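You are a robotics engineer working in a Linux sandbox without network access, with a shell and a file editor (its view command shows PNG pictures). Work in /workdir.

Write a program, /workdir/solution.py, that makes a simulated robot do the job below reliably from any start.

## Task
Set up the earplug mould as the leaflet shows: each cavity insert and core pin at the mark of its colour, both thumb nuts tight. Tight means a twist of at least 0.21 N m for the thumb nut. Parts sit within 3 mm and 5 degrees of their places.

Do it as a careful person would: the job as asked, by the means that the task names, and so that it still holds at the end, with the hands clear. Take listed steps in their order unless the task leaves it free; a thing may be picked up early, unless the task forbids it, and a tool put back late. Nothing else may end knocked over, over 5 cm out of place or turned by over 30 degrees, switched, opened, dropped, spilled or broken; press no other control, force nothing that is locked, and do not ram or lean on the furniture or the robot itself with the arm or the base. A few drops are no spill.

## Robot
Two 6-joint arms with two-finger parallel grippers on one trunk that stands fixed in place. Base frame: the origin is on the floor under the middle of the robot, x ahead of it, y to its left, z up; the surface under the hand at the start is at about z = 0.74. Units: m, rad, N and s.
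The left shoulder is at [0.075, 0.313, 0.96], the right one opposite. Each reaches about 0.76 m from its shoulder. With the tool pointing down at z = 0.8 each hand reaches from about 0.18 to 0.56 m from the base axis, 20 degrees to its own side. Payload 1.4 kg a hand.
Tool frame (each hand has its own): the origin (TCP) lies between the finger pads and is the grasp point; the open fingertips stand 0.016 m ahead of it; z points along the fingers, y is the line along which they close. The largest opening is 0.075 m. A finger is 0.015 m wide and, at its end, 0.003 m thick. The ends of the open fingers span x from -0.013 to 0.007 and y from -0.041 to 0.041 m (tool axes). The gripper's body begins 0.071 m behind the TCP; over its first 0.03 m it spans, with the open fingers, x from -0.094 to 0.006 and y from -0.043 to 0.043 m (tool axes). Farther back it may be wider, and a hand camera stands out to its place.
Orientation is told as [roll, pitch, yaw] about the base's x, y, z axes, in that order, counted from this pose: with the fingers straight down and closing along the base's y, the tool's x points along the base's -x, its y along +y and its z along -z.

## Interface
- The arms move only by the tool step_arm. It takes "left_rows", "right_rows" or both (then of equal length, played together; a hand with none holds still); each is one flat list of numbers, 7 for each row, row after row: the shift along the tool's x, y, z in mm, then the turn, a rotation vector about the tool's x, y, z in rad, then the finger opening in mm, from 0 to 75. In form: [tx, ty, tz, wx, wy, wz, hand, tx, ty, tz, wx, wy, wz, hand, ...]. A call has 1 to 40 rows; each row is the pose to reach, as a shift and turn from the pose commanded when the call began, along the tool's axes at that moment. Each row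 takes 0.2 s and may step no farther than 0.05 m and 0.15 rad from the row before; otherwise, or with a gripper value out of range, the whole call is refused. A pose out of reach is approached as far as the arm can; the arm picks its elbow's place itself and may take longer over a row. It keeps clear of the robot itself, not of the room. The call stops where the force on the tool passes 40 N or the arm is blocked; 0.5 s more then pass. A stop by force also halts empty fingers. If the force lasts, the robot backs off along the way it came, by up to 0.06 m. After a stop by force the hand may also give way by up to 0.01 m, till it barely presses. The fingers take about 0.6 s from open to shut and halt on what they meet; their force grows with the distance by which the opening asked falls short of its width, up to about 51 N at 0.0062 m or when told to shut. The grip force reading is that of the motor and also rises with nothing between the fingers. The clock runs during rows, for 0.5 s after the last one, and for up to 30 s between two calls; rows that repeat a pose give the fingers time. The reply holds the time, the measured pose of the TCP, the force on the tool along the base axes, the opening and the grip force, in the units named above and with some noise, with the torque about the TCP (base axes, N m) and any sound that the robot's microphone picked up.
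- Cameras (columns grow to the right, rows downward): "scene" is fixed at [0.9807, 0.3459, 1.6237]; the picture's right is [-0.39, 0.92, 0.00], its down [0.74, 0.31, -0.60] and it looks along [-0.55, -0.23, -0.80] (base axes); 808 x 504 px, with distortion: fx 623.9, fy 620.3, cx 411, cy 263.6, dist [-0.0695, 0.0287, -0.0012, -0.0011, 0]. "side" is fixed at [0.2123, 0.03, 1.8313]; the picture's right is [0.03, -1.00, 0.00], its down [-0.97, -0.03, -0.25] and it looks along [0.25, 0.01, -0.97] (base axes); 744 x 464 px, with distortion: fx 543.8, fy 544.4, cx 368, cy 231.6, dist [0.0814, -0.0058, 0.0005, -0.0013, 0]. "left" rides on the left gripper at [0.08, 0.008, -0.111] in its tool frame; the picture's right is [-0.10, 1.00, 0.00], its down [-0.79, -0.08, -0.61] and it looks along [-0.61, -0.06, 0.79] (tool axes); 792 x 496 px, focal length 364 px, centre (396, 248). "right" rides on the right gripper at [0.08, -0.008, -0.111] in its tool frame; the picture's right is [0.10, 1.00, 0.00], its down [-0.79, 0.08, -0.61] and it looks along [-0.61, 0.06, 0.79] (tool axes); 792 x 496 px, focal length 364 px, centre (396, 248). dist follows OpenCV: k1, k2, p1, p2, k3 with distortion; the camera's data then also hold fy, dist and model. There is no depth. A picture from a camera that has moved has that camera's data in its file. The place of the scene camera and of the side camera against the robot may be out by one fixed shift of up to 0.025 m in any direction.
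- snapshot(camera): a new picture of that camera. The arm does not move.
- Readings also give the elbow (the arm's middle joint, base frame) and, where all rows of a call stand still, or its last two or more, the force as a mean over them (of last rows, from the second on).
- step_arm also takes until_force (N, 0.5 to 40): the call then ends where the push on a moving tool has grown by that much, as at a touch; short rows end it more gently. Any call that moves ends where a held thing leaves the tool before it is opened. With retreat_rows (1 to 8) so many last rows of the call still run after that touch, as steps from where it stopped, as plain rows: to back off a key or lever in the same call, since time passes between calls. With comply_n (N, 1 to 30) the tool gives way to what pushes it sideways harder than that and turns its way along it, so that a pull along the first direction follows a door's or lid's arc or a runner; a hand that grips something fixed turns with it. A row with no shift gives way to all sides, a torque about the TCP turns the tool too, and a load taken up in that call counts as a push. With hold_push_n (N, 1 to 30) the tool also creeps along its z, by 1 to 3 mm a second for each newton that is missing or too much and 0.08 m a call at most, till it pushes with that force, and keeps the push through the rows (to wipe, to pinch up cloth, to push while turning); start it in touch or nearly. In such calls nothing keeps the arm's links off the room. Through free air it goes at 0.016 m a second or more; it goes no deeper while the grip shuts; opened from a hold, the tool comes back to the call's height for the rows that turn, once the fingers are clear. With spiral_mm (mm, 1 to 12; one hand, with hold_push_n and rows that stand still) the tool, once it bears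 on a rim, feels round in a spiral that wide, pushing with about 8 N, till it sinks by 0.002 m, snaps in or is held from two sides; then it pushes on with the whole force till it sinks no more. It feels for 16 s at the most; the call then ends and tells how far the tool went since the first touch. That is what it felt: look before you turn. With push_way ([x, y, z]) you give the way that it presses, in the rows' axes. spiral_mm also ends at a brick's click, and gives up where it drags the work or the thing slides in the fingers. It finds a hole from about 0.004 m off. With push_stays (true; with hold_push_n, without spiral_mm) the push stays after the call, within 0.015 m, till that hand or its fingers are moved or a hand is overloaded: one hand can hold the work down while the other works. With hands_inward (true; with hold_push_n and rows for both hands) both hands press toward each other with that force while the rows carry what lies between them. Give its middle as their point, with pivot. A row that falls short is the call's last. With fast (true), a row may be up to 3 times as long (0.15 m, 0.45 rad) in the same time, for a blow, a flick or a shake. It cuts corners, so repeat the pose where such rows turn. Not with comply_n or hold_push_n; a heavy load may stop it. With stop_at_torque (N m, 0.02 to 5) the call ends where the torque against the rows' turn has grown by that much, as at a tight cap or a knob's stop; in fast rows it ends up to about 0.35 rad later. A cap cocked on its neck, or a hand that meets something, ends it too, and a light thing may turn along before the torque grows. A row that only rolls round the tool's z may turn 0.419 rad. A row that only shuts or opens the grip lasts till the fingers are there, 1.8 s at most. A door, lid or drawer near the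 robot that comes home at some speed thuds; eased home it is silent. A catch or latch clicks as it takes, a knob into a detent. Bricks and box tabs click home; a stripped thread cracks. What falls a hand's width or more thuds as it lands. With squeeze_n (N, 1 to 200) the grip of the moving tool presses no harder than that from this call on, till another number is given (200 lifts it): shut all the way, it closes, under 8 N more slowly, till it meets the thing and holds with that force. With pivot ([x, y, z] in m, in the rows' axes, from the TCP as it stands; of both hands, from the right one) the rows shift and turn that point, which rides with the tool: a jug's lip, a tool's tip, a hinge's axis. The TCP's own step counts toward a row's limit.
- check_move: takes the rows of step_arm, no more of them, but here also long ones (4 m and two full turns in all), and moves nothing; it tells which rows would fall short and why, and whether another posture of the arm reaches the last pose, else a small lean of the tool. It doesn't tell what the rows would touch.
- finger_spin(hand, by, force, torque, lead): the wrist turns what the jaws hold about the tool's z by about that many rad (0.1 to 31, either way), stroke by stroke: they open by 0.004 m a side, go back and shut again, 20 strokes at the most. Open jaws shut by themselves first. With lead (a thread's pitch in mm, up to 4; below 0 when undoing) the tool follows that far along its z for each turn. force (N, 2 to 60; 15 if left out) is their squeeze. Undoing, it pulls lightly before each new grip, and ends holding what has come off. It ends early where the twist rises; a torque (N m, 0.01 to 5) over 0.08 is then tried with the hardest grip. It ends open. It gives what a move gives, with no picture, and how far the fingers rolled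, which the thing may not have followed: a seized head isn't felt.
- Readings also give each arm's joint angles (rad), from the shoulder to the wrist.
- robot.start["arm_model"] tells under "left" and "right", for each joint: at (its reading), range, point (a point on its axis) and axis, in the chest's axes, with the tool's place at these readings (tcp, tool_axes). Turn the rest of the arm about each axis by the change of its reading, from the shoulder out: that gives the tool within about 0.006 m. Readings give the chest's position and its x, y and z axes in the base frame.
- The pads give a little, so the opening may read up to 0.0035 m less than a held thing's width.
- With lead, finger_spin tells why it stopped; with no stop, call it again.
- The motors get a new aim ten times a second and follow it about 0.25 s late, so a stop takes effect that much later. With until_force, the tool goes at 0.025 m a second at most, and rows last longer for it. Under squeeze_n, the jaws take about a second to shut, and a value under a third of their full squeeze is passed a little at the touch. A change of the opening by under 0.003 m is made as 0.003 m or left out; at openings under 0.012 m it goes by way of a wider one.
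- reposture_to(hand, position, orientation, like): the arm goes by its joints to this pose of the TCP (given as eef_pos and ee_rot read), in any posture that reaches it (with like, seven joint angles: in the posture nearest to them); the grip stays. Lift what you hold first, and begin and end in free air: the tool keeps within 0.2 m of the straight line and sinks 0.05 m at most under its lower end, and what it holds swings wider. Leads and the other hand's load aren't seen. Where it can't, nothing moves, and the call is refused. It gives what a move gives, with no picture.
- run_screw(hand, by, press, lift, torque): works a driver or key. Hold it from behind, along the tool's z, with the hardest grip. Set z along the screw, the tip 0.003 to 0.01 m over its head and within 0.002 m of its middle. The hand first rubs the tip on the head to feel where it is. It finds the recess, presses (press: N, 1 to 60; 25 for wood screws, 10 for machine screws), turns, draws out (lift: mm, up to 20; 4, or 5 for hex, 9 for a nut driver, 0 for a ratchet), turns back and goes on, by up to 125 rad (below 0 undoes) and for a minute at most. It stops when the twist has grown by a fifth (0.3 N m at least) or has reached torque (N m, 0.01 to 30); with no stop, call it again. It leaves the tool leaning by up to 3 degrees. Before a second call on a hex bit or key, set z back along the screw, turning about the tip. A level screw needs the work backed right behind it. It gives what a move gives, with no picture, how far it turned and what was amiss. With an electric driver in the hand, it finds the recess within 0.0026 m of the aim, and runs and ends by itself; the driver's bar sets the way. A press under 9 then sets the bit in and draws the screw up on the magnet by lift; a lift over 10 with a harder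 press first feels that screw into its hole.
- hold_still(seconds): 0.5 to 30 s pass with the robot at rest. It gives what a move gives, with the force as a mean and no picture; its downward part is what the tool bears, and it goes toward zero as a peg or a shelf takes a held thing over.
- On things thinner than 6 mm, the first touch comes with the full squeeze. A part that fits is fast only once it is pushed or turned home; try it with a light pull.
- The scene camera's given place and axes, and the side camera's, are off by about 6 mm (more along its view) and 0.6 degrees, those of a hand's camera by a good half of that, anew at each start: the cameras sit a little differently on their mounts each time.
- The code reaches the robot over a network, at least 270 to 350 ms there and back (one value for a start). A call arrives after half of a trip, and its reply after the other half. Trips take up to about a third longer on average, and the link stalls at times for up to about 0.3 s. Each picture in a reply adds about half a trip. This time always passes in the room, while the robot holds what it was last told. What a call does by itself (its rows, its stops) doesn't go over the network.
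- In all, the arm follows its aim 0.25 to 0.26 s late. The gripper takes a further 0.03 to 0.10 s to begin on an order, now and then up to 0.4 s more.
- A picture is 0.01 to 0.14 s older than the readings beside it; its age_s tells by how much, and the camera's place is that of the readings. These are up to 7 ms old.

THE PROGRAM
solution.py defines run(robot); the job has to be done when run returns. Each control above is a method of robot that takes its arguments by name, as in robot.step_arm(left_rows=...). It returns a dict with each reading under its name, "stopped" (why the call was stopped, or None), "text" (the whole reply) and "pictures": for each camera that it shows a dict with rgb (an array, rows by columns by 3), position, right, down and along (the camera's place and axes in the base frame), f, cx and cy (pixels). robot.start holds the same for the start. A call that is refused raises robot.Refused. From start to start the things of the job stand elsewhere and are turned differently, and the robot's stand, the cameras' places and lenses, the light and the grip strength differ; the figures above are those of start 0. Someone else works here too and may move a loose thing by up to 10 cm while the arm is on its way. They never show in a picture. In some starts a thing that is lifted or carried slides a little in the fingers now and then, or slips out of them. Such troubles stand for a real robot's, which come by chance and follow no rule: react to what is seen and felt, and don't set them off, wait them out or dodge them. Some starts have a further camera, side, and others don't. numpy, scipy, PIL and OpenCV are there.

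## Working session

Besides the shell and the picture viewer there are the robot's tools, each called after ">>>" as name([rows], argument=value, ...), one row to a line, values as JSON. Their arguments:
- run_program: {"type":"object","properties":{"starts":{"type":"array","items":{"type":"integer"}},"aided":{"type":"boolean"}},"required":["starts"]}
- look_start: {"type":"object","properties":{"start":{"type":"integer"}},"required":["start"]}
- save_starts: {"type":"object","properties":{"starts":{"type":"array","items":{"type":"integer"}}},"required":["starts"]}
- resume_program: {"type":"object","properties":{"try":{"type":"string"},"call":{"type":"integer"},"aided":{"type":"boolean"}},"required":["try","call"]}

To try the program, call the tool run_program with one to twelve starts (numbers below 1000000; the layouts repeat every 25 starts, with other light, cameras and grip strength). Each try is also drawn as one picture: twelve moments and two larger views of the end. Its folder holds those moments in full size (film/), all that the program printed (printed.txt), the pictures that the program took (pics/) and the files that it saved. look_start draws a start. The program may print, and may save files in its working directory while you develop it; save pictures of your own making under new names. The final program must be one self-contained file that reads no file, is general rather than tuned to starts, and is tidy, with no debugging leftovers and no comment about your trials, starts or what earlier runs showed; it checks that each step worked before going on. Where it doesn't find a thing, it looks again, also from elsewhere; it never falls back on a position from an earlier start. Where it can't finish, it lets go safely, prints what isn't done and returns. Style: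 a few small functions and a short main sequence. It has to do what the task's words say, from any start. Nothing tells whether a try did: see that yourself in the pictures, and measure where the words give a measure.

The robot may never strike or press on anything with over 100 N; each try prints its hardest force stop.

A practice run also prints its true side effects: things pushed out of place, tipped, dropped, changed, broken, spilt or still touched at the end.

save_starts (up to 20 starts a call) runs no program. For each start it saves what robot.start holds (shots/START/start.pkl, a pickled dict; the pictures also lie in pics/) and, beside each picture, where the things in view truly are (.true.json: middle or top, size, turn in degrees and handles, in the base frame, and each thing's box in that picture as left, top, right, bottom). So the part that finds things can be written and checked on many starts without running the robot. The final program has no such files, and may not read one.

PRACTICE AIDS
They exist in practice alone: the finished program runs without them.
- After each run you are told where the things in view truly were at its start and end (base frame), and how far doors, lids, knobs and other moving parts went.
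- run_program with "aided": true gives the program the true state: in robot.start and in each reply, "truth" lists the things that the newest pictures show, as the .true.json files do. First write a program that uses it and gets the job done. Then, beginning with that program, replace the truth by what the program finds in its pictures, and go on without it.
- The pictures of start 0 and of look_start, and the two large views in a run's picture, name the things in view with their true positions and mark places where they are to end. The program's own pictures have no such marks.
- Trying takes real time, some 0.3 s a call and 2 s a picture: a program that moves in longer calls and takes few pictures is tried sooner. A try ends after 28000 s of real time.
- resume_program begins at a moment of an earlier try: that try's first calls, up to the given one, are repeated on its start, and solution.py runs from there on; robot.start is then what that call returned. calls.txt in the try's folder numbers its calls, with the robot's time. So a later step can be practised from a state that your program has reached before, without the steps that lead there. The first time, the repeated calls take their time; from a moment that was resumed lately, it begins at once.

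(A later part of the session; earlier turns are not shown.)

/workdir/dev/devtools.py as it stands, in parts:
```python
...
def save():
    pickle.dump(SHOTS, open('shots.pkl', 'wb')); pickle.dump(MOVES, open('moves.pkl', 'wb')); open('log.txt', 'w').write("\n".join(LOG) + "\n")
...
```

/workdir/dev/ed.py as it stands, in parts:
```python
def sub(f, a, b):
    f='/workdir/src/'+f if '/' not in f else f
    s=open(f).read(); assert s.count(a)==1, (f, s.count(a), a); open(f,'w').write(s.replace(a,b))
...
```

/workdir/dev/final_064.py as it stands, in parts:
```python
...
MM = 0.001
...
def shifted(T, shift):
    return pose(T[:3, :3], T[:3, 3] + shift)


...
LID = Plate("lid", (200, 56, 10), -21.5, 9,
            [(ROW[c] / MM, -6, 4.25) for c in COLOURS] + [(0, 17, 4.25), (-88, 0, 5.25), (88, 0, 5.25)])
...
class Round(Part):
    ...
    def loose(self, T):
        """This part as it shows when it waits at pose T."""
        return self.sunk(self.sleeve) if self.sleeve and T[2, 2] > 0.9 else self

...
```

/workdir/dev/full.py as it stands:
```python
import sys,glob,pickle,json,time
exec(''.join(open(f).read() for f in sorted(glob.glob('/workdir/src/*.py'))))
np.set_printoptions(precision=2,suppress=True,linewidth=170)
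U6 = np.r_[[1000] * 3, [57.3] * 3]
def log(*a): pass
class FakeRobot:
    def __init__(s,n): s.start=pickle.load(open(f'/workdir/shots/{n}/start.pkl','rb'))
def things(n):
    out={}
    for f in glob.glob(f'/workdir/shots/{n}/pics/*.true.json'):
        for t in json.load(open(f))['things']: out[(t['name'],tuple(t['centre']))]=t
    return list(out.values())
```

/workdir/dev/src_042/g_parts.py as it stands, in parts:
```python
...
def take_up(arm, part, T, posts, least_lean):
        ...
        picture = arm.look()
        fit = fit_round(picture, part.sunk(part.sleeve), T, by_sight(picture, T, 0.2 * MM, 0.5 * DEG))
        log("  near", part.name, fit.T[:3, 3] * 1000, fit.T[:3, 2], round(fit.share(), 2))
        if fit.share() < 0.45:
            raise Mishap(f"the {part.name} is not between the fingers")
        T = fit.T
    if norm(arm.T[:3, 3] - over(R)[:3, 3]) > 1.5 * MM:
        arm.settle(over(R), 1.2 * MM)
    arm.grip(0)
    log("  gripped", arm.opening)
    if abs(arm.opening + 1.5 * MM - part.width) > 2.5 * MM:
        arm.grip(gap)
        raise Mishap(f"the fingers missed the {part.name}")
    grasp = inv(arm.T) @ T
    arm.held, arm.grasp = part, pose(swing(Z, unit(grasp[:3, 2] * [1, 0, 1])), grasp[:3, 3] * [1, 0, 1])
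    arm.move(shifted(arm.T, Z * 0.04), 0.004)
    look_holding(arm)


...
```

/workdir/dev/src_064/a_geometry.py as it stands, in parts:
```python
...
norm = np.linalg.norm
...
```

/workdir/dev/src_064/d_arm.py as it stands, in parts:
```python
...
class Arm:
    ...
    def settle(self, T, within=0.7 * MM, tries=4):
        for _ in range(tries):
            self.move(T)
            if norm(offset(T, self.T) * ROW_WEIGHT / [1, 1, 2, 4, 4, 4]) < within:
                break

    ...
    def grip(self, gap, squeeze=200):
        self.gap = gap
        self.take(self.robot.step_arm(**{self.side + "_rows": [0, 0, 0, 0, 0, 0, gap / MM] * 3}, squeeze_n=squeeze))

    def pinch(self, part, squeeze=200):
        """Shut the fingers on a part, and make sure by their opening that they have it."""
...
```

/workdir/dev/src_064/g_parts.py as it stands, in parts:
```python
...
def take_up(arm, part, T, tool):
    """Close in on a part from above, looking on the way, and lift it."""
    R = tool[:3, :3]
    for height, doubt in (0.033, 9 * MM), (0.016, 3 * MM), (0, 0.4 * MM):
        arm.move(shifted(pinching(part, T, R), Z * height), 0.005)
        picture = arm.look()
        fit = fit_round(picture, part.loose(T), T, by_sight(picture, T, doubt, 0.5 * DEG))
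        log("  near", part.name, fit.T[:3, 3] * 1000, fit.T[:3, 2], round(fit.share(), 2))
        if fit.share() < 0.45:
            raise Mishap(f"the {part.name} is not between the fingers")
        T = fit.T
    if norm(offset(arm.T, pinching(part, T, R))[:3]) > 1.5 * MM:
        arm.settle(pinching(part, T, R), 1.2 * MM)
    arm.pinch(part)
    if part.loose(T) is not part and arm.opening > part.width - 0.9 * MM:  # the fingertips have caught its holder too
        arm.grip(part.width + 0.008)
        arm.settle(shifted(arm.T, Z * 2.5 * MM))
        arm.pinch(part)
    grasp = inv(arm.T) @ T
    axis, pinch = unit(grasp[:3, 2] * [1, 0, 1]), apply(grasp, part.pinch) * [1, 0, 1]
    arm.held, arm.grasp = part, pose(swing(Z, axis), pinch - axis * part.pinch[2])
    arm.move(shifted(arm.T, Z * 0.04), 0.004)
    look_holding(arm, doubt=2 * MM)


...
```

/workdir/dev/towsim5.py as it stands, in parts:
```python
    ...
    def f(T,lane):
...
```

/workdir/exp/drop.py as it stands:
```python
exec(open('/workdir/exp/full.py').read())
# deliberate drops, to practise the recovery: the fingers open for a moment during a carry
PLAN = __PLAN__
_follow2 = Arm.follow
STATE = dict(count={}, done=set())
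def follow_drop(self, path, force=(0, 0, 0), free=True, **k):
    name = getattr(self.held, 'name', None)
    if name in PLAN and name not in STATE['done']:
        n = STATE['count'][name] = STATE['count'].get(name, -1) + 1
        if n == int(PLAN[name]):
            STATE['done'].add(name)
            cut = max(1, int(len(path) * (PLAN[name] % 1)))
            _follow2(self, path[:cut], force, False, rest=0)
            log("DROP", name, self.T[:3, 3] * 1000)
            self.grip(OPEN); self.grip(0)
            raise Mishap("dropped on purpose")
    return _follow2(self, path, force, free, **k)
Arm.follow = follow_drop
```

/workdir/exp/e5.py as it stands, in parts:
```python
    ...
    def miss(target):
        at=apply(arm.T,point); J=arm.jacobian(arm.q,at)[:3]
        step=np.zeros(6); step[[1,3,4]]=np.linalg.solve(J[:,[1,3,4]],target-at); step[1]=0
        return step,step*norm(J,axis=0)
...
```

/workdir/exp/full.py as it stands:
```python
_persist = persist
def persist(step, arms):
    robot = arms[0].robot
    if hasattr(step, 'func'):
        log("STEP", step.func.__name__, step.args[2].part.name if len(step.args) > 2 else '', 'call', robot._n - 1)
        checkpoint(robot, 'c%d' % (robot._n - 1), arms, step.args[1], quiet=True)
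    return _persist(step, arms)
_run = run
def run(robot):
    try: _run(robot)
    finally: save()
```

View /workdir/runs/064_start406/film.png

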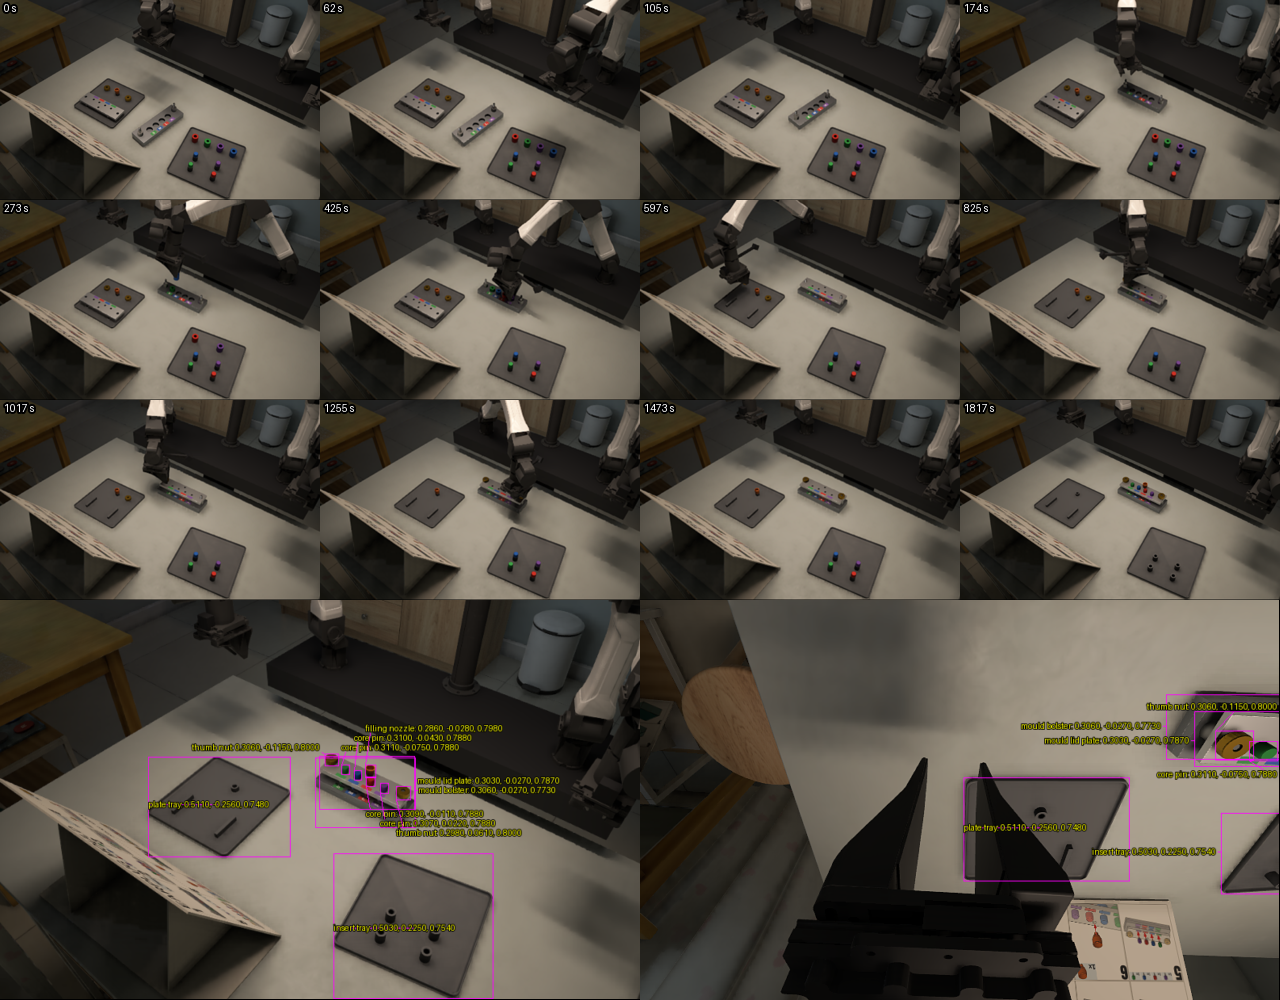

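```bash
cd /workdir && cat > dev/meas.py <<'EOF'
import sys, numpy as np
for row in sys.stdin:
    if not row.strip(): continue
    s,t=row.split(':')
    b,r,l,n,u=[np.array(x.split(),float) for x in t.split('|')]
    a=np.radians(b[2]); R=np.array([[np.cos(a),-np.sin(a)],[np.sin(a),np.cos(a)]]); loc=lambda p:(p.reshape(-1,2)-b[:2])@R
    e=np.linalg.norm(loc(r)-[(x,-2) for x in (-48,-16,16,48) for _ in (0,1)],axis=1)
    un=loc(u); eu=np.linalg.norm(np.c_[abs(un[:,0])-88,un[:,1]-4],axis=1)
    print(s,'inserts/pins %.1f lid %.1f (%.0f deg) nozzle %.1f nuts %.1f'%(e.max(),np.linalg.norm(loc(l[:2])-(0,4)),l[2]-b[2],np.linalg.norm(loc(n)-(0,21)),eu.max()))
EOF
python3 dev/meas.py <<'EOF'
406:306 -27 92|311 -74 311 -75 309 -43 310 -43 308 -10 309 -11 306 22 307 22|303 -27 92|286 -28|298 61 306 -115
407:355 -16 -32|314 7 314 8 341 -9 340 -10 368 -27 367 -27 395 -44 395 -44|357 -13 -32|366 2|283 34 432 -60
410:311 -49 100|322 -96 322 -96 316 -64 316 -65 311 -33 311 -33 305 -1 305 -2|307 -50 100|291 -53|322 -136 292 37
413:308 -76 92|312 -125 312 -125 311 -93 311 -93 310 -61 309 -61 308 -29 309 -29|304 -77 92|288 -78|307 -165 301 11
422:304 -55 97|312 -103 312 -103 308 -71 308 -71 304 -39 304 -40 301 -7 301 -8|300 -56 97|283 -59|290 32 310 -143
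411:301 -50 -81|291 -3 292 -3 297 -35 297 -35 301 -66 301 -67 306 -98 307 -98|305 -50 -81|322 -47|291 37 318 -137
421:287 -59 96|294 -107 295 -107 291 -75 291 -75 288 -43 288 -43 285 -11 285 -11|284 -60 96|267 -61|274 28 292 -147
420:306 -8 -94|307 40 307 39 305 8 305 8 303 -24 303 -24 300 -56 300 -56|310 -9 -94|327 -10|303 -96 316 79
401:298 10 95|304 -38 305 -37 302 -6 302 -6 299 26 299 26 296 58 297 58|295 10 95|278 9|301 -78 287 97
412:290 -50 91|293 -98 294 -98 293 -66 293 -66 292 -34 293 -34 291 -2 293 -2|287 -50 91|270 -50|288 -138 285 38
EOF
cat > dev/ends.py <<'EOF'
import sys, glob
from PIL import Image, ImageDraw
runs=sorted(glob.glob(f'/workdir/runs/{sys.argv[1]}_start*'))
W,H=400,250
sheet=Image.new('RGB',(W*4,H*((len(runs)+3)//4)))
for i,r in enumerate(runs):
    p=sorted(glob.glob(r+'/pics/*.png'),key=lambda f:int(f.split('/')[-1].split('_')[0]))[-1]
    im=Image.open(p).convert('RGB').crop((96,20,696,395)).resize((W,H),Image.LANCZOS)
    ImageDraw.Draw(im).text((4,4),r.split('/')[-1],fill='yellow')
    sheet.paste(im,(W*(i%4),H*(i//4)))
sheet.save('/workdir/view/ends.png')
EOF
python3 dev/ends.py 064; grep -n "finger" runs/064_start401/calls.txt | head -5; head -5 runs/064_start401/calls.txt
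```

```text
406 inserts/pins 1.6 lid 1.0 (0 deg) nozzle 1.0 nuts 1.0
407 inserts/pins 1.1 lid 0.4 (0 deg) nozzle 0.2 nuts 0.8
410 inserts/pins 0.8 lid 0.3 (0 deg) nozzle 0.8 nuts 0.5
413 inserts/pins 1.2 lid 0.9 (0 deg) nozzle 1.6 nuts 0.9
422 inserts/pins 1.2 lid 0.5 (0 deg) nozzle 1.4 nuts 0.8
411 inserts/pins 1.0 lid 0.6 (0 deg) nozzle 0.4 nuts 1.0
421 inserts/pins 1.1 lid 1.1 (0 deg) nozzle 0.9 nuts 0.2
420 inserts/pins 1.1 lid 0.7 (0 deg) nozzle 0.5 nuts 0.9
401 inserts/pins 1.2 lid 1.0 (0 deg) nozzle 1.2 nuts 0.7
412 inserts/pins 1.8 lid 1.0 (0 deg) nozzle 1.1 nuts 0.5
1 4.2 s step_arm
2 4.5 s snapshot
3 5.0 s snapshot
4 5.6 s snapshot
5 9.5 s step_arm
```

View /workdir/view/ends.png

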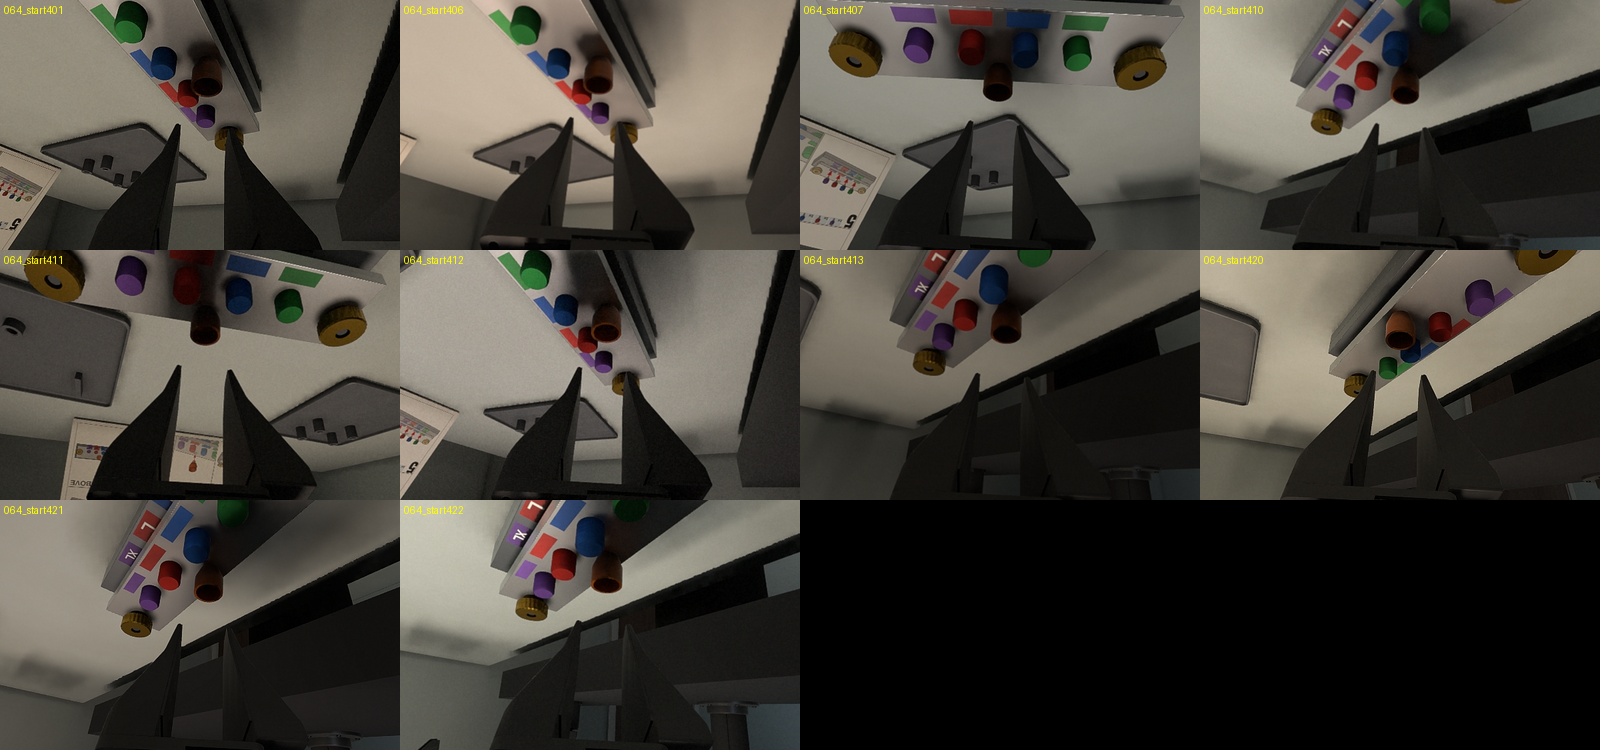

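```bash
cd /workdir && grep -v "step_arm$\|snapshot$" runs/064_start401/calls.txt; grep -v "step_arm$\|snapshot$" runs/062_start301/calls.txt; ls runs/064_start401/pics | wc -l; ls runs/064_start401/pics | sed -n '1,8p'; cat dev/mkdrop.sh; cat dev/build.sh; ls exp
```

```text
278 557.7 s reposture_to
282 564.8 s reposture_to
529 1058.3 s reposture_to
533 1065.3 s reposture_to
45 91.5 s reposture_to
49 98.1 s reposture_to
270 529.2 s reposture_to
274 536.1 s reposture_to
462
000_left.json
000_left.png
000_right.json
000_right.png
000_scene.json
000_scene.png
000_side.json
000_side.png
#!/bin/bash
# mkdrop.sh "PLAN" [checkpoint first_step last_step]
cd /workdir
{ cat exp/full.py; sed "1d; s/__PLAN__/$1/" exp/drop.py
if [ -n "$2" ]; then cat <<EOT
def run(robot):
    try:
        arms, mould = restore(robot, '/workdir/runs/$2.pkl')
        for name, step in list(steps(arms, mould))[$3:$4 + 1]:
            print(name, persist(step, arms))
    finally: save()
EOT
fi; } > /tmp/drop_exp.py
dev/build.sh /tmp/drop_exp.py
#!/bin/bash
# build.sh [experiment.py]
cd /workdir
cat src/*.py > solution.py
if [ -n "$1" ]; then cat dev/devtools.py "$1" >> solution.py; fi
python3 -c "import ast;ast.parse(open('/workdir/solution.py').read())"
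drop.py
e1.py
e10.py
e11.py
e12.py
e13.py
e14.py
e15.py
e16.py
e2.py
e3.py
e4.py
e5.py
e6.py
e7.py
e8.py
e9.py
full.py
lid2.py
rdrop.py
tow.py
```

```bash
cd /workdir && sed -n 262,290p runs/064_start401/calls.txt; echo; sed -n 515,536p runs/064_start401/calls.txt; ls runs/064_start401/pics | grep png | tr '\n' ' ' | cut -c1-3000; cat runs/064_start401/pics/$(ls runs/064_start401/pics | grep json | sed -n 60p)
```

```text
262 524.3 s snapshot
263 529.5 s step_arm
264 529.9 s snapshot
265 534.5 s step_arm
266 534.9 s snapshot
267 537.6 s step_arm
268 538.0 s snapshot
269 540.3 s step_arm
270 540.6 s snapshot
271 543.1 s step_arm
272 543.4 s snapshot
273 549.9 s step_arm
274 551.9 s step_arm
275 553.4 s step_arm
276 555.1 s step_arm
277 556.7 s step_arm
278 557.7 s reposture_to
279 559.1 s step_arm
280 560.8 s step_arm
281 563.6 s step_arm
282 564.8 s reposture_to
283 569.8 s step_arm
284 570.1 s snapshot
285 573.8 s step_arm
286 574.0 s snapshot
287 575.0 s snapshot
288 579.2 s step_arm
289 579.6 s snapshot
290 584.8 s step_arm

515 1032.3 s snapshot
516 1034.7 s step_arm
517 1035.1 s snapshot
518 1037.5 s step_arm
519 1037.8 s snapshot
520 1039.7 s step_arm
521 1041.3 s step_arm
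522 1043.0 s step_arm
523 1044.6 s step_arm
524 1050.8 s step_arm
525 1052.5 s step_arm
526 1054.0 s step_arm
527 1055.6 s step_arm
528 1057.3 s step_arm
529 1058.3 s reposture_to
530 1059.7 s step_arm
531 1061.3 s step_arm
532 1064.2 s step_arm
533 1065.3 s reposture_to
534 1070.4 s step_arm
535 1070.7 s snapshot
536 1074.4 s step_arm
000_left.png 000_right.png 000_scene.png 000_side.png 002_right.png 003_right.png 005_right.png 007_right.png 010_right.png 012_right.png 015_right.png 018_right.png 022_left.png 023_left.png 024_left.png 027_left.png 029_left.png 032_left.png 034_left.png 037_left.png 041_right.png 043_right.png 058_right.png 061_right.png 076_right.png 080_left.png 083_left.png 1001_right.png 1003_right.png 1005_right.png 1007_right.png 1009_right.png 1014_right.png 1018_right.png 1022_right.png 102_right.png 106_left.png 108_left.png 110_left.png 113_left.png 115_left.png 117_left.png 119_left.png 123_left.png 125_left.png 128_left.png 130_left.png 132_left.png 140_left.png 144_left.png 149_left.png 151_left.png 154_left.png 156_left.png 158_left.png 160_left.png 165_left.png 167_left.png 169_left.png 171_left.png 174_left.png 180_left.png 183_left.png 188_left.png 190_left.png 192_left.png 195_left.png 197_left.png 199_left.png 202_left.png 204_left.png 207_left.png 209_left.png 211_left.png 215_left.png 218_left.png 223_left.png 225_left.png 227_left.png 229_left.png 232_left.png 234_left.png 237_left.png 239_left.png 241_left.png 244_left.png 246_left.png 255_left.png 258_left.png 263_left.png 266_right.png 269_right.png 271_right.png 273_right.png 279_right.png 281_right.png 285_right.png 287_right.png 304_right.png 306_right.png 308_right.png 311_right.png 313_right.png 315_right.png 328_right.png 330_right.png 331_right.png 333_right.png 335_right.png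 337_right.png 339_right.png 341_right.png 344_right.png 347_right.png 349_right.png 351_right.png 353_right.png 360_right.png 364_right.png 369_right.png 371_right.png 373_right.png 389_right.png 403_right.png 419_right.png 433_right.png 446_right.png 460_right.png 474_right.png 487_right.png 501_right.png 517_right.png 532_right.png 548_right.png 563_right.png 565_right.png 567_right.png 569_right.png 572_right.png 574_right.png 590_right.png 592_right.png 593_right.png 595_right.png 597_right.png 599_right.png 602_right.png 604_right.png 611_right.png 613_right.png 615_right.png 617_right.png 619_right.png 625_right.png 628_right.png 632_right.png 634_right.png 638_right.png 652_right.png 668_right.png 683_right.png 698_right.png 714_right.png 729_right.png 745_right.png 759_right.png 775_right.png 790_right.png 805_right.png 821_right.png 837_right.png 840_left.png 842_left.png 844_left.png 846_left.png 848_left.png 854_left.png 856_left.png 858_left.png 860_left.png 862_left.png 864_left.png 869_left.png 872_left.png 876_left.png 878_left.png 880_left.png 882_left.png 884_left.png 886_left.png 890_left.png 892_left.png 894_left.png 897_left.png 899_left.png 905_left.png 908_left.png 912_left.png 914_left.png 916_left.png 918_left.png 920_left.png 922_left.png 924_left.png 928_left.png 930_left.png 932_left.png 934_left.png 936_left.png 943_left.png 947_left.png 952_left.png 954_left.png 956_left.png 958_left.png 960_left.png 962_left.png 964_left.png 967_left.png 969_left.png 971_left.png 973_left.png 9
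{"position": [0.2685, 0.0852, 0.9018], "right": [0.9393, 0.3419, 0.0278], "down": [0.2196, -0.6617, 0.7168], "along": [0.2635, -0.6673, -0.6967], "f": 364.2, "cx": 396.0, "cy": 248.0, "age_s": 0.028}
```

```bash
cd /workdir && python3 - <<'EOF'
import glob
from PIL import Image, ImageDraw
r='runs/064_start401'
calls=[l.split() for l in open(r+'/calls.txt')]
snaps=[int(c[0]) for c in calls if c[-1]=='snapshot']
pics=sorted([p for p in glob.glob(r+'/pics/*.png') if not p.split('/')[-1].startswith('000')],key=lambda f:int(f.split('/')[-1].split('_')[0]))
print(len(snaps),len(pics))
m=dict(zip(snaps,pics))
sel=[268,270,272,284,515,517,519,535]
sheet=Image.new('RGB',(400*4,250*2))
for i,c in enumerate(sel):
    im=Image.open(m[c]).convert('RGB').crop((196,100,596,350))
    ImageDraw.Draw(im).text((4,4),f'{c} {m[c].split("/")[-1]}',fill='yellow')
    sheet.paste(im,(400*(i%4),250*(i//4)))
sheet.save('view/miss.png')
EOF
```

```text
227 227
```

View /workdir/view/miss.png

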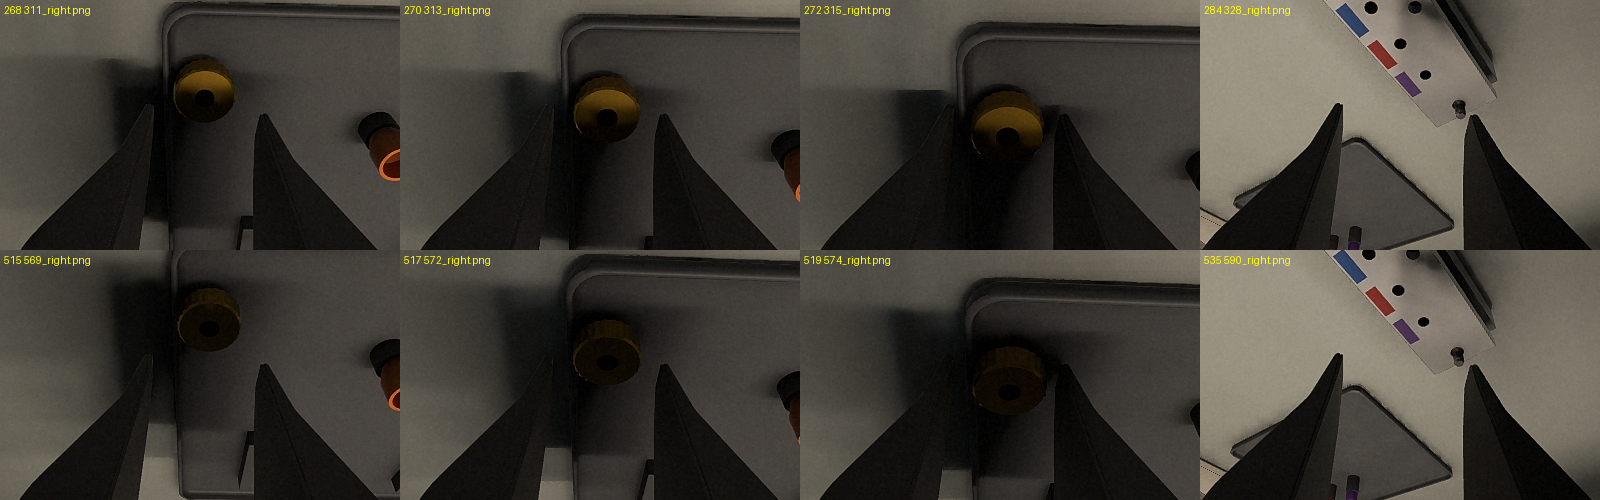

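```bash
cd /workdir && cat > solution.py <<'EOF'
def run(robot):
    s = robot.start
    print('before', s['right_eef_pos'], s['right_ee_rot'], s['right_finger_gap'])
    for i in range(2):
        r = robot.step_arm(right_rows=[0, 0, 0, 0, 0, 0, 0] * 3, squeeze_n=200)
        print(r['text'][:600])
    robot.snapshot(camera='right')
EOF
```

```text
(no output)
```

>>> resume_program(try="064_start401", call=272)

```text
start 401: the program ran to its end; ended at 552 s after 3 calls; force stops 0; side effects: mould tray b is still touched; mould nut is still touched; picture: runs/065_start401/film.png
truly, at the start (base frame, m): mould bolster middle [0.47, -0.013, 0.773], turned 40.0 degrees; cavity insert middle [0.459, 0.212, 0.758], turned -86.0 degrees; core pin middle [0.58, 0.204, 0.764], turned -86.0 degrees; cavity insert middle [0.453, 0.308, 0.758], turned -86.0 degrees; core pin middle [0.535, 0.201, 0.764], turned -86.0 degrees; cavity insert middle [0.462, 0.165, 0.758], turned -86.0 degrees; core pin middle [0.575, 0.284, 0.764], turned -86.0 degrees; cavity insert middle [0.456, 0.26, 0.758], turned -86.0 degrees; core pin middle [0.53, 0.281, 0.764], turned -86.0 degrees; mould lid plate middle [0.569, -0.244, 0.761], turned -91.0 degrees; filling nozzle middle [0.469, -0.242, 0.76], turned -91.0 degrees; thumb nut middle [0.47, -0.182, 0.752], turned -91.0 degrees; thumb nut middle [0.443, -0.333, 0.752], turned 15.0 degrees; insert tray middle [0.513, 0.24, 0.754], turned -86.0 degrees; plate tray middle [0.519, -0.243, 0.748], turned -91.0 degrees
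truly, at the end (base frame, m): mould bolster middle [0.298, 0.01, 0.773], turned 95.0 degrees; cavity insert middle [0.304, -0.038, 0.768], turned -159.0 degrees; core pin middle [0.58, 0.204, 0.764], turned -86.0 degrees; cavity insert middle [0.302, -0.006, 0.768], turned -149.0 degrees; core pin middle [0.535, 0.201, 0.764], turned -86.0 degrees; cavity insert middle [0.299, 0.026, 0.768], turned -147.0 degrees; core pin middle [0.575, 0.284, 0.764], turned -86.0 degrees; cavity insert middle [0.296, 0.058, 0.768], turned -166.0 degrees; core pin middle [0.53, 0.281, 0.764], turned -86.0 degrees; mould lid plate middle [0.295, 0.01, 0.787], turned 95.0 degrees; filling nozzle middle [0.469, -0.24, 0.76], turned -92.0 degrees; thumb nut middle [0.471, -0.18, 0.752], turned -92.0 degrees; thumb nut middle [0.443, -0.333, 0.752], turned 12.0 degrees; plate tray middle [0.519, -0.241, 0.748], turned -92.0 degrees; insert tray middle [0.513, 0.24, 0.754], turned -86.0 degrees
before [0.4426, -0.3325, 0.765] [-0.002, -0.003, -0.082] 0.0408
time: 549.8
left_eef_pos: [0.2585, 0.4018, 0.9542]
left_ee_rot: [0.003, 0.024, -0.031]
left_ft_force: [1.7, 1.1, -0.5]
left_mean force: [1.12, 0.43, -0.15]
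left_wrist_torque: [-0.02, -0.03, -0.05]
left_finger_gap: 0.0315
left_grasp_force: 0.0
left_joint angles: [-0.384, -0.01, 0.0, 1.944, 1.23, 1.583, -0.415]
left_elbow: [0.0759, 0.3061, 1.2241]
right_eef_pos: [0.443, -0.3332, 0.7651]
right_ee_rot: [-0.007, -0.005, -0.052]
right_ft_force: [1.2, -1.8, 4.8]
right_mean force: [0.37, -0.99, 4.72]
right_wrist_torque: [-0.02, -0.04, 0.26]
right_finger_gap: 0.0288
right_grasp_force: 57.9
right_joint 
time: 551.2
left_eef_pos: [0.2585, 0.4018, 0.9542]
left_ee_rot: [0.003, 0.024, -0.031]
left_ft_force: [1.0, 0.5, -0.5]
left_mean force: [0.79, 0.36, -0.1]
left_wrist_torque: [-0.03, -0.05, -0.03]
left_finger_gap: 0.0315
left_grasp_force: 0.0
left_joint angles: [-0.384, -0.01, 0.0, 1.944, 1.23, 1.583, -0.415]
left_elbow: [0.0759, 0.3061, 1.2241]
right_eef_pos: [0.443, -0.3331, 0.7651]
right_ee_rot: [-0.007, -0.005, -0.052]
right_ft_force: [-0.8, -0.9, 4.6]
right_mean force: [0.35, -0.8, 4.83]
right_wrist_torque: [-0.01, -0.01, 0.26]
right_finger_gap: 0.0288
right_grasp_force: 58.1
right_joint a
```

>>> resume_program(try="064_start401", call=523)

```text
start 401: the program ran to its end; ended at 1053 s after 3 calls; force stops 0; side effects: mould tray b is still touched; mould nut is still touched; picture: runs/066_start401/film.png
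truly, at the start (base frame, m): mould bolster middle [0.47, -0.013, 0.773], turned 40.0 degrees; cavity insert middle [0.459, 0.212, 0.758], turned -86.0 degrees; core pin middle [0.58, 0.204, 0.764], turned -86.0 degrees; cavity insert middle [0.453, 0.308, 0.758], turned -86.0 degrees; core pin middle [0.535, 0.201, 0.764], turned -86.0 degrees; cavity insert middle [0.462, 0.165, 0.758], turned -86.0 degrees; core pin middle [0.575, 0.284, 0.764], turned -86.0 degrees; cavity insert middle [0.456, 0.26, 0.758], turned -86.0 degrees; core pin middle [0.53, 0.281, 0.764], turned -86.0 degrees; mould lid plate middle [0.569, -0.244, 0.761], turned -91.0 degrees; filling nozzle middle [0.469, -0.242, 0.76], turned -91.0 degrees; thumb nut middle [0.47, -0.182, 0.752], turned -91.0 degrees; thumb nut middle [0.443, -0.333, 0.752], turned 15.0 degrees; insert tray middle [0.513, 0.24, 0.754], turned -86.0 degrees; plate tray middle [0.519, -0.243, 0.748], turned -91.0 degrees
truly, at the end (base frame, m): mould bolster middle [0.298, 0.01, 0.773], turned 95.0 degrees; core pin middle [0.58, 0.204, 0.764], turned -86.0 degrees; core pin middle [0.535, 0.201, 0.764], turned -86.0 degrees; core pin middle [0.575, 0.284, 0.764], turned -86.0 degrees; core pin middle [0.53, 0.281, 0.764], turned -86.0 degrees; mould lid plate middle [0.295, 0.01, 0.787], turned 95.0 degrees; filling nozzle middle [0.469, -0.238, 0.76], turned -92.0 degrees; thumb nut middle [0.302, -0.078, 0.8], turned -87.0 degrees; thumb nut middle [0.442, -0.332, 0.752], turned 11.0 degrees; plate tray middle [0.519, -0.24, 0.748], turned -92.0 degrees; insert tray middle [0.513, 0.24, 0.754], turned -86.0 degrees
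before [0.4425, -0.3333, 0.7662] [-0.002, -0.189, -0.086] 0.0414
time: 1050.8
left_eef_pos: [0.2603, 0.4003, 0.9543]
left_ee_rot: [0.003, 0.021, -0.038]
left_ft_force: [0.7, 0.7, -0.4]
left_mean force: [0.07, 0.03, -0.04]
left_wrist_torque: [0.0, 0.02, -0.02]
left_finger_gap: 0.0393
left_grasp_force: 0.0
left_joint angles: [-0.375, -0.01, 0.0, 1.943, 1.227, 1.583, -0.414]
left_elbow: [0.0761, 0.306, 1.2239]
right_eef_pos: [0.4429, -0.3338, 0.7667]
right_ee_rot: [-0.005, -0.19, -0.07]
right_ft_force: [1.3, -0.3, 3.2]
right_mean force: [1.92, -0.16, 3.16]
right_wrist_torque: [-0.07, -0.04, 0.2]
right_finger_gap: 0.0288
right_grasp_force: 58.0
right_joint angl
time: 1052.3
left_eef_pos: [0.2603, 0.4003, 0.9543]
left_ee_rot: [0.003, 0.021, -0.038]
left_ft_force: [-0.8, 0.0, 0.1]
left_mean force: [0.01, 0.03, -0.12]
left_wrist_torque: [-0.03, -0.01, 0.0]
left_finger_gap: 0.0393
left_grasp_force: 0.0
left_joint angles: [-0.375, -0.01, 0.0, 1.943, 1.227, 1.583, -0.414]
left_elbow: [0.0761, 0.306, 1.2239]
right_eef_pos: [0.4431, -0.3339, 0.7666]
right_ee_rot: [-0.005, -0.19, -0.07]
right_ft_force: [0.5, -0.3, 3.2]
right_mean force: [1.67, -0.22, 3.38]
right_wrist_torque: [-0.02, 0.0, 0.17]
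right_finger_gap: 0.0288
right_grasp_force: 58.1
right_joint angl
```

```bash
cd /workdir && cp dev/final_064.py solution.py; ls runs | tail -3
```

```text
064_start422
065_start401
066_start401
```

```bash
cd /workdir && cat dev/devtools.py exp/full.py; grep -n "log(" src/d_arm.py; grep -h "pinch\|opening" runs/06[0-3]*/printed.txt runs/05[3-9]*/printed.txt | head -20
```

```text
# ---- development only
import pickle, time
np.set_printoptions(precision=2, suppress=True, linewidth=170)
U6 = np.r_[[1000] * 3, [57.3] * 3]
SHOTS, MOVES, LOG = [], [], []
def log(*a):
    LOG.append(f"[{len(SHOTS) - 1}] " + " ".join(str(x) for x in a))
_look = Arm.look
def look_logged(self):
    p = _look(self)
    p.info = dict(side=self.side, T=self.T, camera=p.camera, opening=self.opening, time=self.reply["time"], q=self.q, n=len(SHOTS),
                  call=self.robot._n - 1, grasp=self.grasp, held=getattr(self.held, 'name', None), mould=None if not MOULD else (MOULD[0].T, MOULD[0].plate.__dict__, MOULD[0].trust))
    SHOTS.append(p.info)
    return p
Arm.look = look_logged
MOULD = []
_minit = Mould.__init__
def minit(self):
    _minit(self); MOULD[:] = [self]
Mould.__init__ = minit
_follow = Arm.follow
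def follow_logged(self, path, force=(0, 0, 0), free=True, **k):
    before, lag = self.q.copy(), self.lag.copy()
    aims, way = self.aims(path, force)
    _follow(self, path, force, free, **k)
    MOVES.append(dict(side=self.side, before=before, path=np.array(path), aim=aims[-1], way=way, q=self.q.copy(), free=free, force=force, lag=lag,
                      motor=np.array(self.reply[self.side + "_joint angles"])[JOINTS], levers=self.levers(self.q), held=getattr(self.held, 'name', None)))
Arm.follow = follow_logged
def save():
    pickle.dump(SHOTS, open('shots.pkl', 'wb')); pickle.dump(MOVES, open('moves.pkl', 'wb')); open('log.txt', 'w').write("\n".join(LOG) + "\n")
def checkpoint(robot, name, arms, mould, quiet=False):
    state = dict(arms=[{k: getattr(v, 'name', v) if k in ('held',) else v for k, v in a.__dict__.items() if k not in ('robot', 'watched')} for a in arms],
                 mould={k: v.__dict__ if k == 'plate' else [(p.name, x) for p, x in v] if k == 'fitted' else v for k, v in mould.__dict__.items()})
    pickle.dump(state, open(name + '.pkl', 'wb'))
    if not quiet: print('CHECKPOINT', name, 'call', robot._n - 1)
def restore(robot, path):
    st = pickle.load(open(path, 'rb')); named = {p.name: p for p in [*INSERTS.values(), *PINS.values(), NUT, NOZZLE, LID, BOLSTER]}
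    arms = []
    for d in st['arms']:
        a = Arm.__new__(Arm); a.__dict__.update(d); a.robot, a.watched, a.held = robot, None, named.get(d['held']); arms.append(a)
    for a in arms: a.__dict__.setdefault('stray', np.zeros(3))
    m = Mould(); m.__dict__.update(st['mould']); m.fitted = [(named[p], x) for p, x in m.fitted]; m.plate = Plate.__new__(Plate); m.plate.__dict__.update(st['mould']['plate'])
    return arms, m
_persist = persist
def persist(step, arms):
    robot = arms[0].robot
    if hasattr(step, 'func'):
        log("STEP", step.func.__name__, step.args[2].part.name if len(step.args) > 2 else '', 'call', robot._n - 1)
        checkpoint(robot, 'c%d' % (robot._n - 1), arms, step.args[1], quiet=True)
    return _persist(step, arms)
_run = run
def run(robot):
    try: _run(robot)
    finally: save()
132:                log("STOP", trouble, self.opening, self.T[:3, 3], [k + str(v) for k, v in self.reply.items() if "reach" in k or "sound" in k])
233:        log("   trim", count, miss[3:] * 1000)
253:        log("  gripped", self.opening)
307:        log("   learn", len(self.sights), round(blur, 1), misfit(change)[-6:], self.errors[:6] * 1000)
```

```bash
cd /workdir && python3 - <<'EOF'
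import glob, re, collections, numpy as np
D=collections.defaultdict(list)
for f in sorted(glob.glob('runs/05[3-9]*/log.txt')+glob.glob('runs/06*/log.txt')):
    L=open(f).read().split('\n')
    last=None
    for i,l in enumerate(L):
        m=re.search(r'near (?:\w+ )?(insert|pin|nut|nozzle)',l)
        if m: last=m.group(1); continue
        m=re.search(r'gripped ([\d.]+)',l)
        if m and last:
            D[last].append((float(m.group(1))*1000,f.split('/')[1])); last=None
W=dict(insert=24,pin=16,nut=27.3,nozzle=20)
for k,v in D.items():
    a=np.array([x for x,_ in v])-W[k]
    print(k,len(a),np.round(np.percentile(a,[0,1,10,50,90,97,99,100]),2), [(round(x-W[k],1),r) for x,r in sorted(v)[-6:]])
EOF
```

```text
insert 142 [-1.8 -1.8 -1.6 -1.4 -1.2 -1.2 -1.1 -1. ] [(-1.2, '057_start106'), (-1.2, '057_start111'), (-1.2, '057_start111'), (-1.1, '054_start92'), (-1.1, '055_start117'), (-1.0, '054_start83')]
nut 68 [-1.3  -1.17 -1.1  -0.7  -0.4  -0.3  -0.3  -0.3 ] [(-0.4, '057_start105'), (-0.3, '053_start62'), (-0.3, '054_start92'), (-0.3, '055_start108'), (-0.3, '055_start108'), (-0.3, '057_start102')]
pin 148 [-1.9  -1.8  -1.7  -1.6  -1.4  -1.3  -0.77  0.  ] [(-1.3, '054_start82'), (-1.3, '054_start82'), (-1.3, '054_start82'), (-1.3, '055_start122'), (-0.3, '054_start83'), (0.0, '054_start83')]
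nozzle 42 [-2.   -1.92 -1.8  -1.5  -1.4  -1.2  -1.14 -1.1 ] [(-1.4, '057_start107'), (-1.4, '057_start113'), (-1.3, '057_start105'), (-1.2, '053_start63'), (-1.2, '057_start103'), (-1.1, '057_start106')]
```

```bash
cd /workdir && python3 - <<'EOF'
import glob, re, collections, numpy as np
D=collections.defaultdict(list)
for f in sorted(glob.glob('runs/05[3-9]*/log.txt')+glob.glob('runs/06*/log.txt')):
    L=open(f).read().split('\n')
    prev=''
    for i,l in enumerate(L):
        m=re.search(r'gripped ([\d.]+)',l)
        if m:
            v=float(m.group(1))*1000
            if v>50: D['lid'].append(v-56)
            elif v>25 and 'near' not in prev:
                D['nut-light' if 'seated' in prev else 'nut-other'].append(v-27.3)
        prev=l
for k,v in D.items():
    print(k,len(v),np.round(np.percentile(v,[0,1,10,50,90,97,99,100]),2))
EOF
grep -n -B3 -A6 "gripped" runs/063_start311/log.txt | sed -n '100,160p'; sed -n 245,262p src/d_arm.py
```

```text
lid 45 [-0.2  -0.2  -0.2  -0.1   0.16  0.37  0.51  0.6 ]
nut-light 873 [-0.9  -0.7  -0.7  -0.5  -0.22 -0.1   0.1   0.1 ]
nut-other 132 [-1.2 -1.1 -1.1 -1.  -0.8 -0.4 -0.3 -0.3]
299-[105]    twist 0.15 26.5
300-[106]    track [ 0.28  0.76 -0.23  0.15 -0.02  0.05] 1.0 202
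301-[106]  seated [5.62 1.45]
302:[106]   gripped 0.027
303-[106]    twist 0.1 26.7
304-[106]    twist 0.05 26.7
305-[106]    twist 0.08 26.7
306-[106]    twist 0.08 26.7
307-[106]    twist 0.1 26.7
308-[106]    twist 0.17 26.7
--
310-[106]    twist 0.16 26.7
311-[107]    track [ 0.11 -0.11  0.18 -0.04 -0.07 -0.03] 1.0 195
312-[107]  seated [5.04 1.45]
313:[107]   gripped 0.0267
314-[107]    twist 0.08 26.7
315-[107]    twist 0.1 26.7
316-[107]    twist 0.08 26.7
317-[107]    twist 0.11 26.7
318-[107]    twist 0.12 26.7
319-[107]    twist 0.13 26.7
--
321-[107]    twist 0.15 26.7
322-[108]    track [-0.3  -0.2  -0.03 -0.06  0.07 -0.03] 0.99 195
323-[108]  seated [4.26 1.45]
324:[108]   gripped 0.0267
325-[108]    twist 0.1 26.7
326-[108]    twist 0.08 26.7
327-[108]    twist 0.09 26.7
328-[108]    twist 0.08 26.5
329-[108]    twist 0.09 26.5
330-[108]    twist 0.07 26.5
--
332-[108]    twist 0.13 26.5
333-[109]    track [ 0.25  0.26  0.04  0.07 -0.06  0.05] 1.0 195
334-[109]  seated [3.92 1.44]
335:[109]   gripped 0.0267
336-[109]    twist 0.1 26.7
337-[109]    twist 0.11 26.7
338-[109]    twist 0.09 26.5
339-[109]    twist 0.12 26.5
340-[109]    twist 0.1 26.5
341-[109]    twist 0.15 26.5
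--
343-[109]    twist 0.17 26.5
344-[110]    track [-0.12 -0.07 -0.07 -0.05 -0.02  0.01] 1.0 195
345-[110]  seated [3.25 1.4 ]
346:[110]   gripped 0.0267
347-[110]    twist 0.11 26.7
348-[110]    twist 0.08 26.7
349-[110]    twist 0.12 26.5
350-[110]    twist 0.08 26.5
351-[110]    twist 0.08 26.5
352-[110]    twist 0.14 26.5
--
354-[110]    twist 0.15 26.5
355-[111]    track [-0.07  0.01 -0.08  0.07  0.02 -0.11] 1.0 196
356-[111]  seated [2.63 1.49]
357:[111]   gripped 0.0267
358-[111]    twist 0.11 26.7
359-[111]    twist 0.12 26.7
    def grip(self, gap, squeeze=200):
        self.gap = gap
        self.take(self.robot.step_arm(**{self.side + "_rows": [0, 0, 0, 0, 0, 0, gap / MM] * 3}, squeeze_n=squeeze))

    def pinch(self, part, squeeze=200):
        """Shut the fingers on a part, and make sure by their opening that they have it."""
        gap = self.gap
        self.grip(0, squeeze)
        log("  gripped", self.opening)
        if not -4 * MM < self.opening - part.width < MM:
            self.grip(max(gap, min(part.width + 0.01, OPEN)))
            raise Mishap(f"the fingers missed the {part.name}")

    def let_go(self, gap, rise):
        self.relax()
        self.grip(gap)
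        self.held, self.load = None, 0.0
        self.move(shifted(self.T, Z * rise), 0.005)
```

```bash
cd /workdir && python3 - <<'EOF'
exec(open('/workdir/dev/ed.py').read())
sub('d_arm.py', "if not -4 * MM < self.opening - part.width < MM:", "if not -4 * MM < self.opening - part.width < (MM if part is LID else 0.5 * MM):")
sub('g_parts.py', """    arm.pinch(part)
    if part.loose(T) is not part and arm.opening > part.width - 0.9 * MM:  # the fingertips have caught its holder too
        arm.grip(part.width + 0.008)
        arm.settle(shifted(arm.T, Z * 2.5 * MM))
        arm.pinch(part)
""", """    arm.grip(0)
    log("  first grip", arm.opening)
    if arm.opening > part.width + (0.5 if part.loose(T) is part else -0.9) * MM:  # a rim or a holder is caught too
        arm.grip(part.width + 0.01)
        arm.settle(shifted(arm.T, Z * 2.5 * MM))
    arm.pinch(part)
""")
EOF
dev/build.sh exp/full.py
```

```text
(no output)
```

>>> run_program(starts=[401,301])

```text
start 401: the program ran to its end; ended at 1797 s after 914 calls; force stops 0; side effects: none; picture: runs/067_start401/film.png
truly, at the start (base frame, m): mould bolster middle [0.47, -0.013, 0.773], turned 40.0 degrees; cavity insert middle [0.459, 0.212, 0.758], turned -86.0 degrees; core pin middle [0.58, 0.204, 0.764], turned -86.0 degrees; cavity insert middle [0.453, 0.308, 0.758], turned -86.0 degrees; core pin middle [0.535, 0.201, 0.764], turned -86.0 degrees; cavity insert middle [0.462, 0.165, 0.758], turned -86.0 degrees; core pin middle [0.575, 0.284, 0.764], turned -86.0 degrees; cavity insert middle [0.456, 0.26, 0.758], turned -86.0 degrees; core pin middle [0.53, 0.281, 0.764], turned -86.0 degrees; mould lid plate middle [0.569, -0.244, 0.761], turned -91.0 degrees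; filling nozzle middle [0.469, -0.242, 0.76], turned -91.0 degrees; thumb nut middle [0.47, -0.182, 0.752], turned -91.0 degrees; thumb nut middle [0.443, -0.333, 0.752], turned 15.0 degrees; insert tray middle [0.513, 0.24, 0.754], turned -86.0 degrees; plate tray middle [0.519, -0.243, 0.748], turned -91.0 degrees
truly, at the end (base frame, m): mould bolster middle [0.307, 0.001, 0.773], turned 90.0 degrees; cavity insert middle [0.308, -0.047, 0.768], turned -78.0 degrees; core pin middle [0.309, -0.048, 0.788], turned -141.0 degrees; cavity insert middle [0.309, -0.015, 0.768], turned 171.0 degrees; core pin middle [0.309, -0.016, 0.788], turned -148.0 degrees; cavity insert middle [0.309, 0.017, 0.768], turned -167.0 degrees; core pin middle [0.309, 0.016, 0.788], turned 150.0 degrees; cavity insert middle [0.309, 0.049, 0.768], turned 164.0 degrees; core pin middle [0.309, 0.048, 0.788], turned -177.0 degrees; mould lid plate middle [0.303, 0.0, 0.787], turned 90.0 degrees; filling nozzle middle [0.287, 0.001, 0.798], turned 21.0 degrees; thumb nut middle [0.302, -0.087, 0.8], turned -87.0 degrees; thumb nut middle [0.303, 0.089, 0.8], turned 20.0 degrees; insert tray middle [0.513, 0.24, 0.754], turned -86.0 degrees; plate tray middle [0.519, -0.241, 0.748], turned -92.0 degrees
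trouble: the right arm stopped in row 2 (right hand): the arm was blocked; the commanded pose is now the measured one
thumb nut tight: the wrist reads 0.50 N m
thumb nut tight: the wrist reads 0.46 N m
the mould is set up

start 301: the program ran to its end; ended at 1858 s after 938 calls; force stops 0; side effects: none; picture: runs/067_start301/film.png
truly, at the start (base frame, m): mould bolster middle [0.47, -0.013, 0.773], turned 40.0 degrees; cavity insert middle [0.459, 0.212, 0.758], turned -86.0 degrees; core pin middle [0.58, 0.204, 0.764], turned -86.0 degrees; cavity insert middle [0.453, 0.308, 0.758], turned -86.0 degrees; core pin middle [0.535, 0.201, 0.764], turned -86.0 degrees; cavity insert middle [0.462, 0.165, 0.758], turned -86.0 degrees; core pin middle [0.575, 0.284, 0.764], turned -86.0 degrees; cavity insert middle [0.456, 0.26, 0.758], turned -86.0 degrees; core pin middle [0.53, 0.281, 0.764], turned -86.0 degrees; mould lid plate middle [0.569, -0.244, 0.761], turned -91.0 degrees; filling nozzle middle [0.469, -0.242, 0.76], turned -91.0 degrees; thumb nut middle [0.47, -0.182, 0.752], turned -91.0 degrees; thumb nut middle [0.443, -0.333, 0.752], turned 15.0 degrees; plate tray middle [0.519, -0.243, 0.748], turned -91.0 degrees; insert tray middle [0.513, 0.24, 0.754], turned -86.0 degrees
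truly, at the end (base frame, m): mould bolster middle [0.306, 0.003, 0.773], turned 92.0 degrees; cavity insert middle [0.309, -0.045, 0.768], turned 131.0 degrees; core pin middle [0.309, -0.045, 0.788], turned -111.0 degrees; cavity insert middle [0.308, -0.014, 0.768], turned 171.0 degrees; core pin middle [0.308, -0.012, 0.788], turned 144.0 degrees; cavity insert middle [0.307, 0.019, 0.768], turned -167.0 degrees; core pin middle [0.307, 0.019, 0.788], turned -171.0 degrees; cavity insert middle [0.307, 0.051, 0.768], turned -36.0 degrees; core pin middle [0.306, 0.051, 0.788], turned 133.0 degrees; mould lid plate middle [0.302, 0.003, 0.787], turned 92.0 degrees; filling nozzle middle [0.285, 0.002, 0.798], turned -18.0 degrees; thumb nut middle [0.304, -0.085, 0.8], turned -100.0 degrees; thumb nut middle [0.299, 0.091, 0.8], turned 35.0 degrees; insert tray middle [0.513, 0.24, 0.754], turned -86.0 degrees; plate tray middle [0.519, -0.241, 0.748], turned -91.0 degrees
thumb nut tight: the wrist reads 0.51 N m
trouble: the fingers missed the thumb nut
thumb nut tight: the wrist reads 0.47 N m
the mould is set up
```

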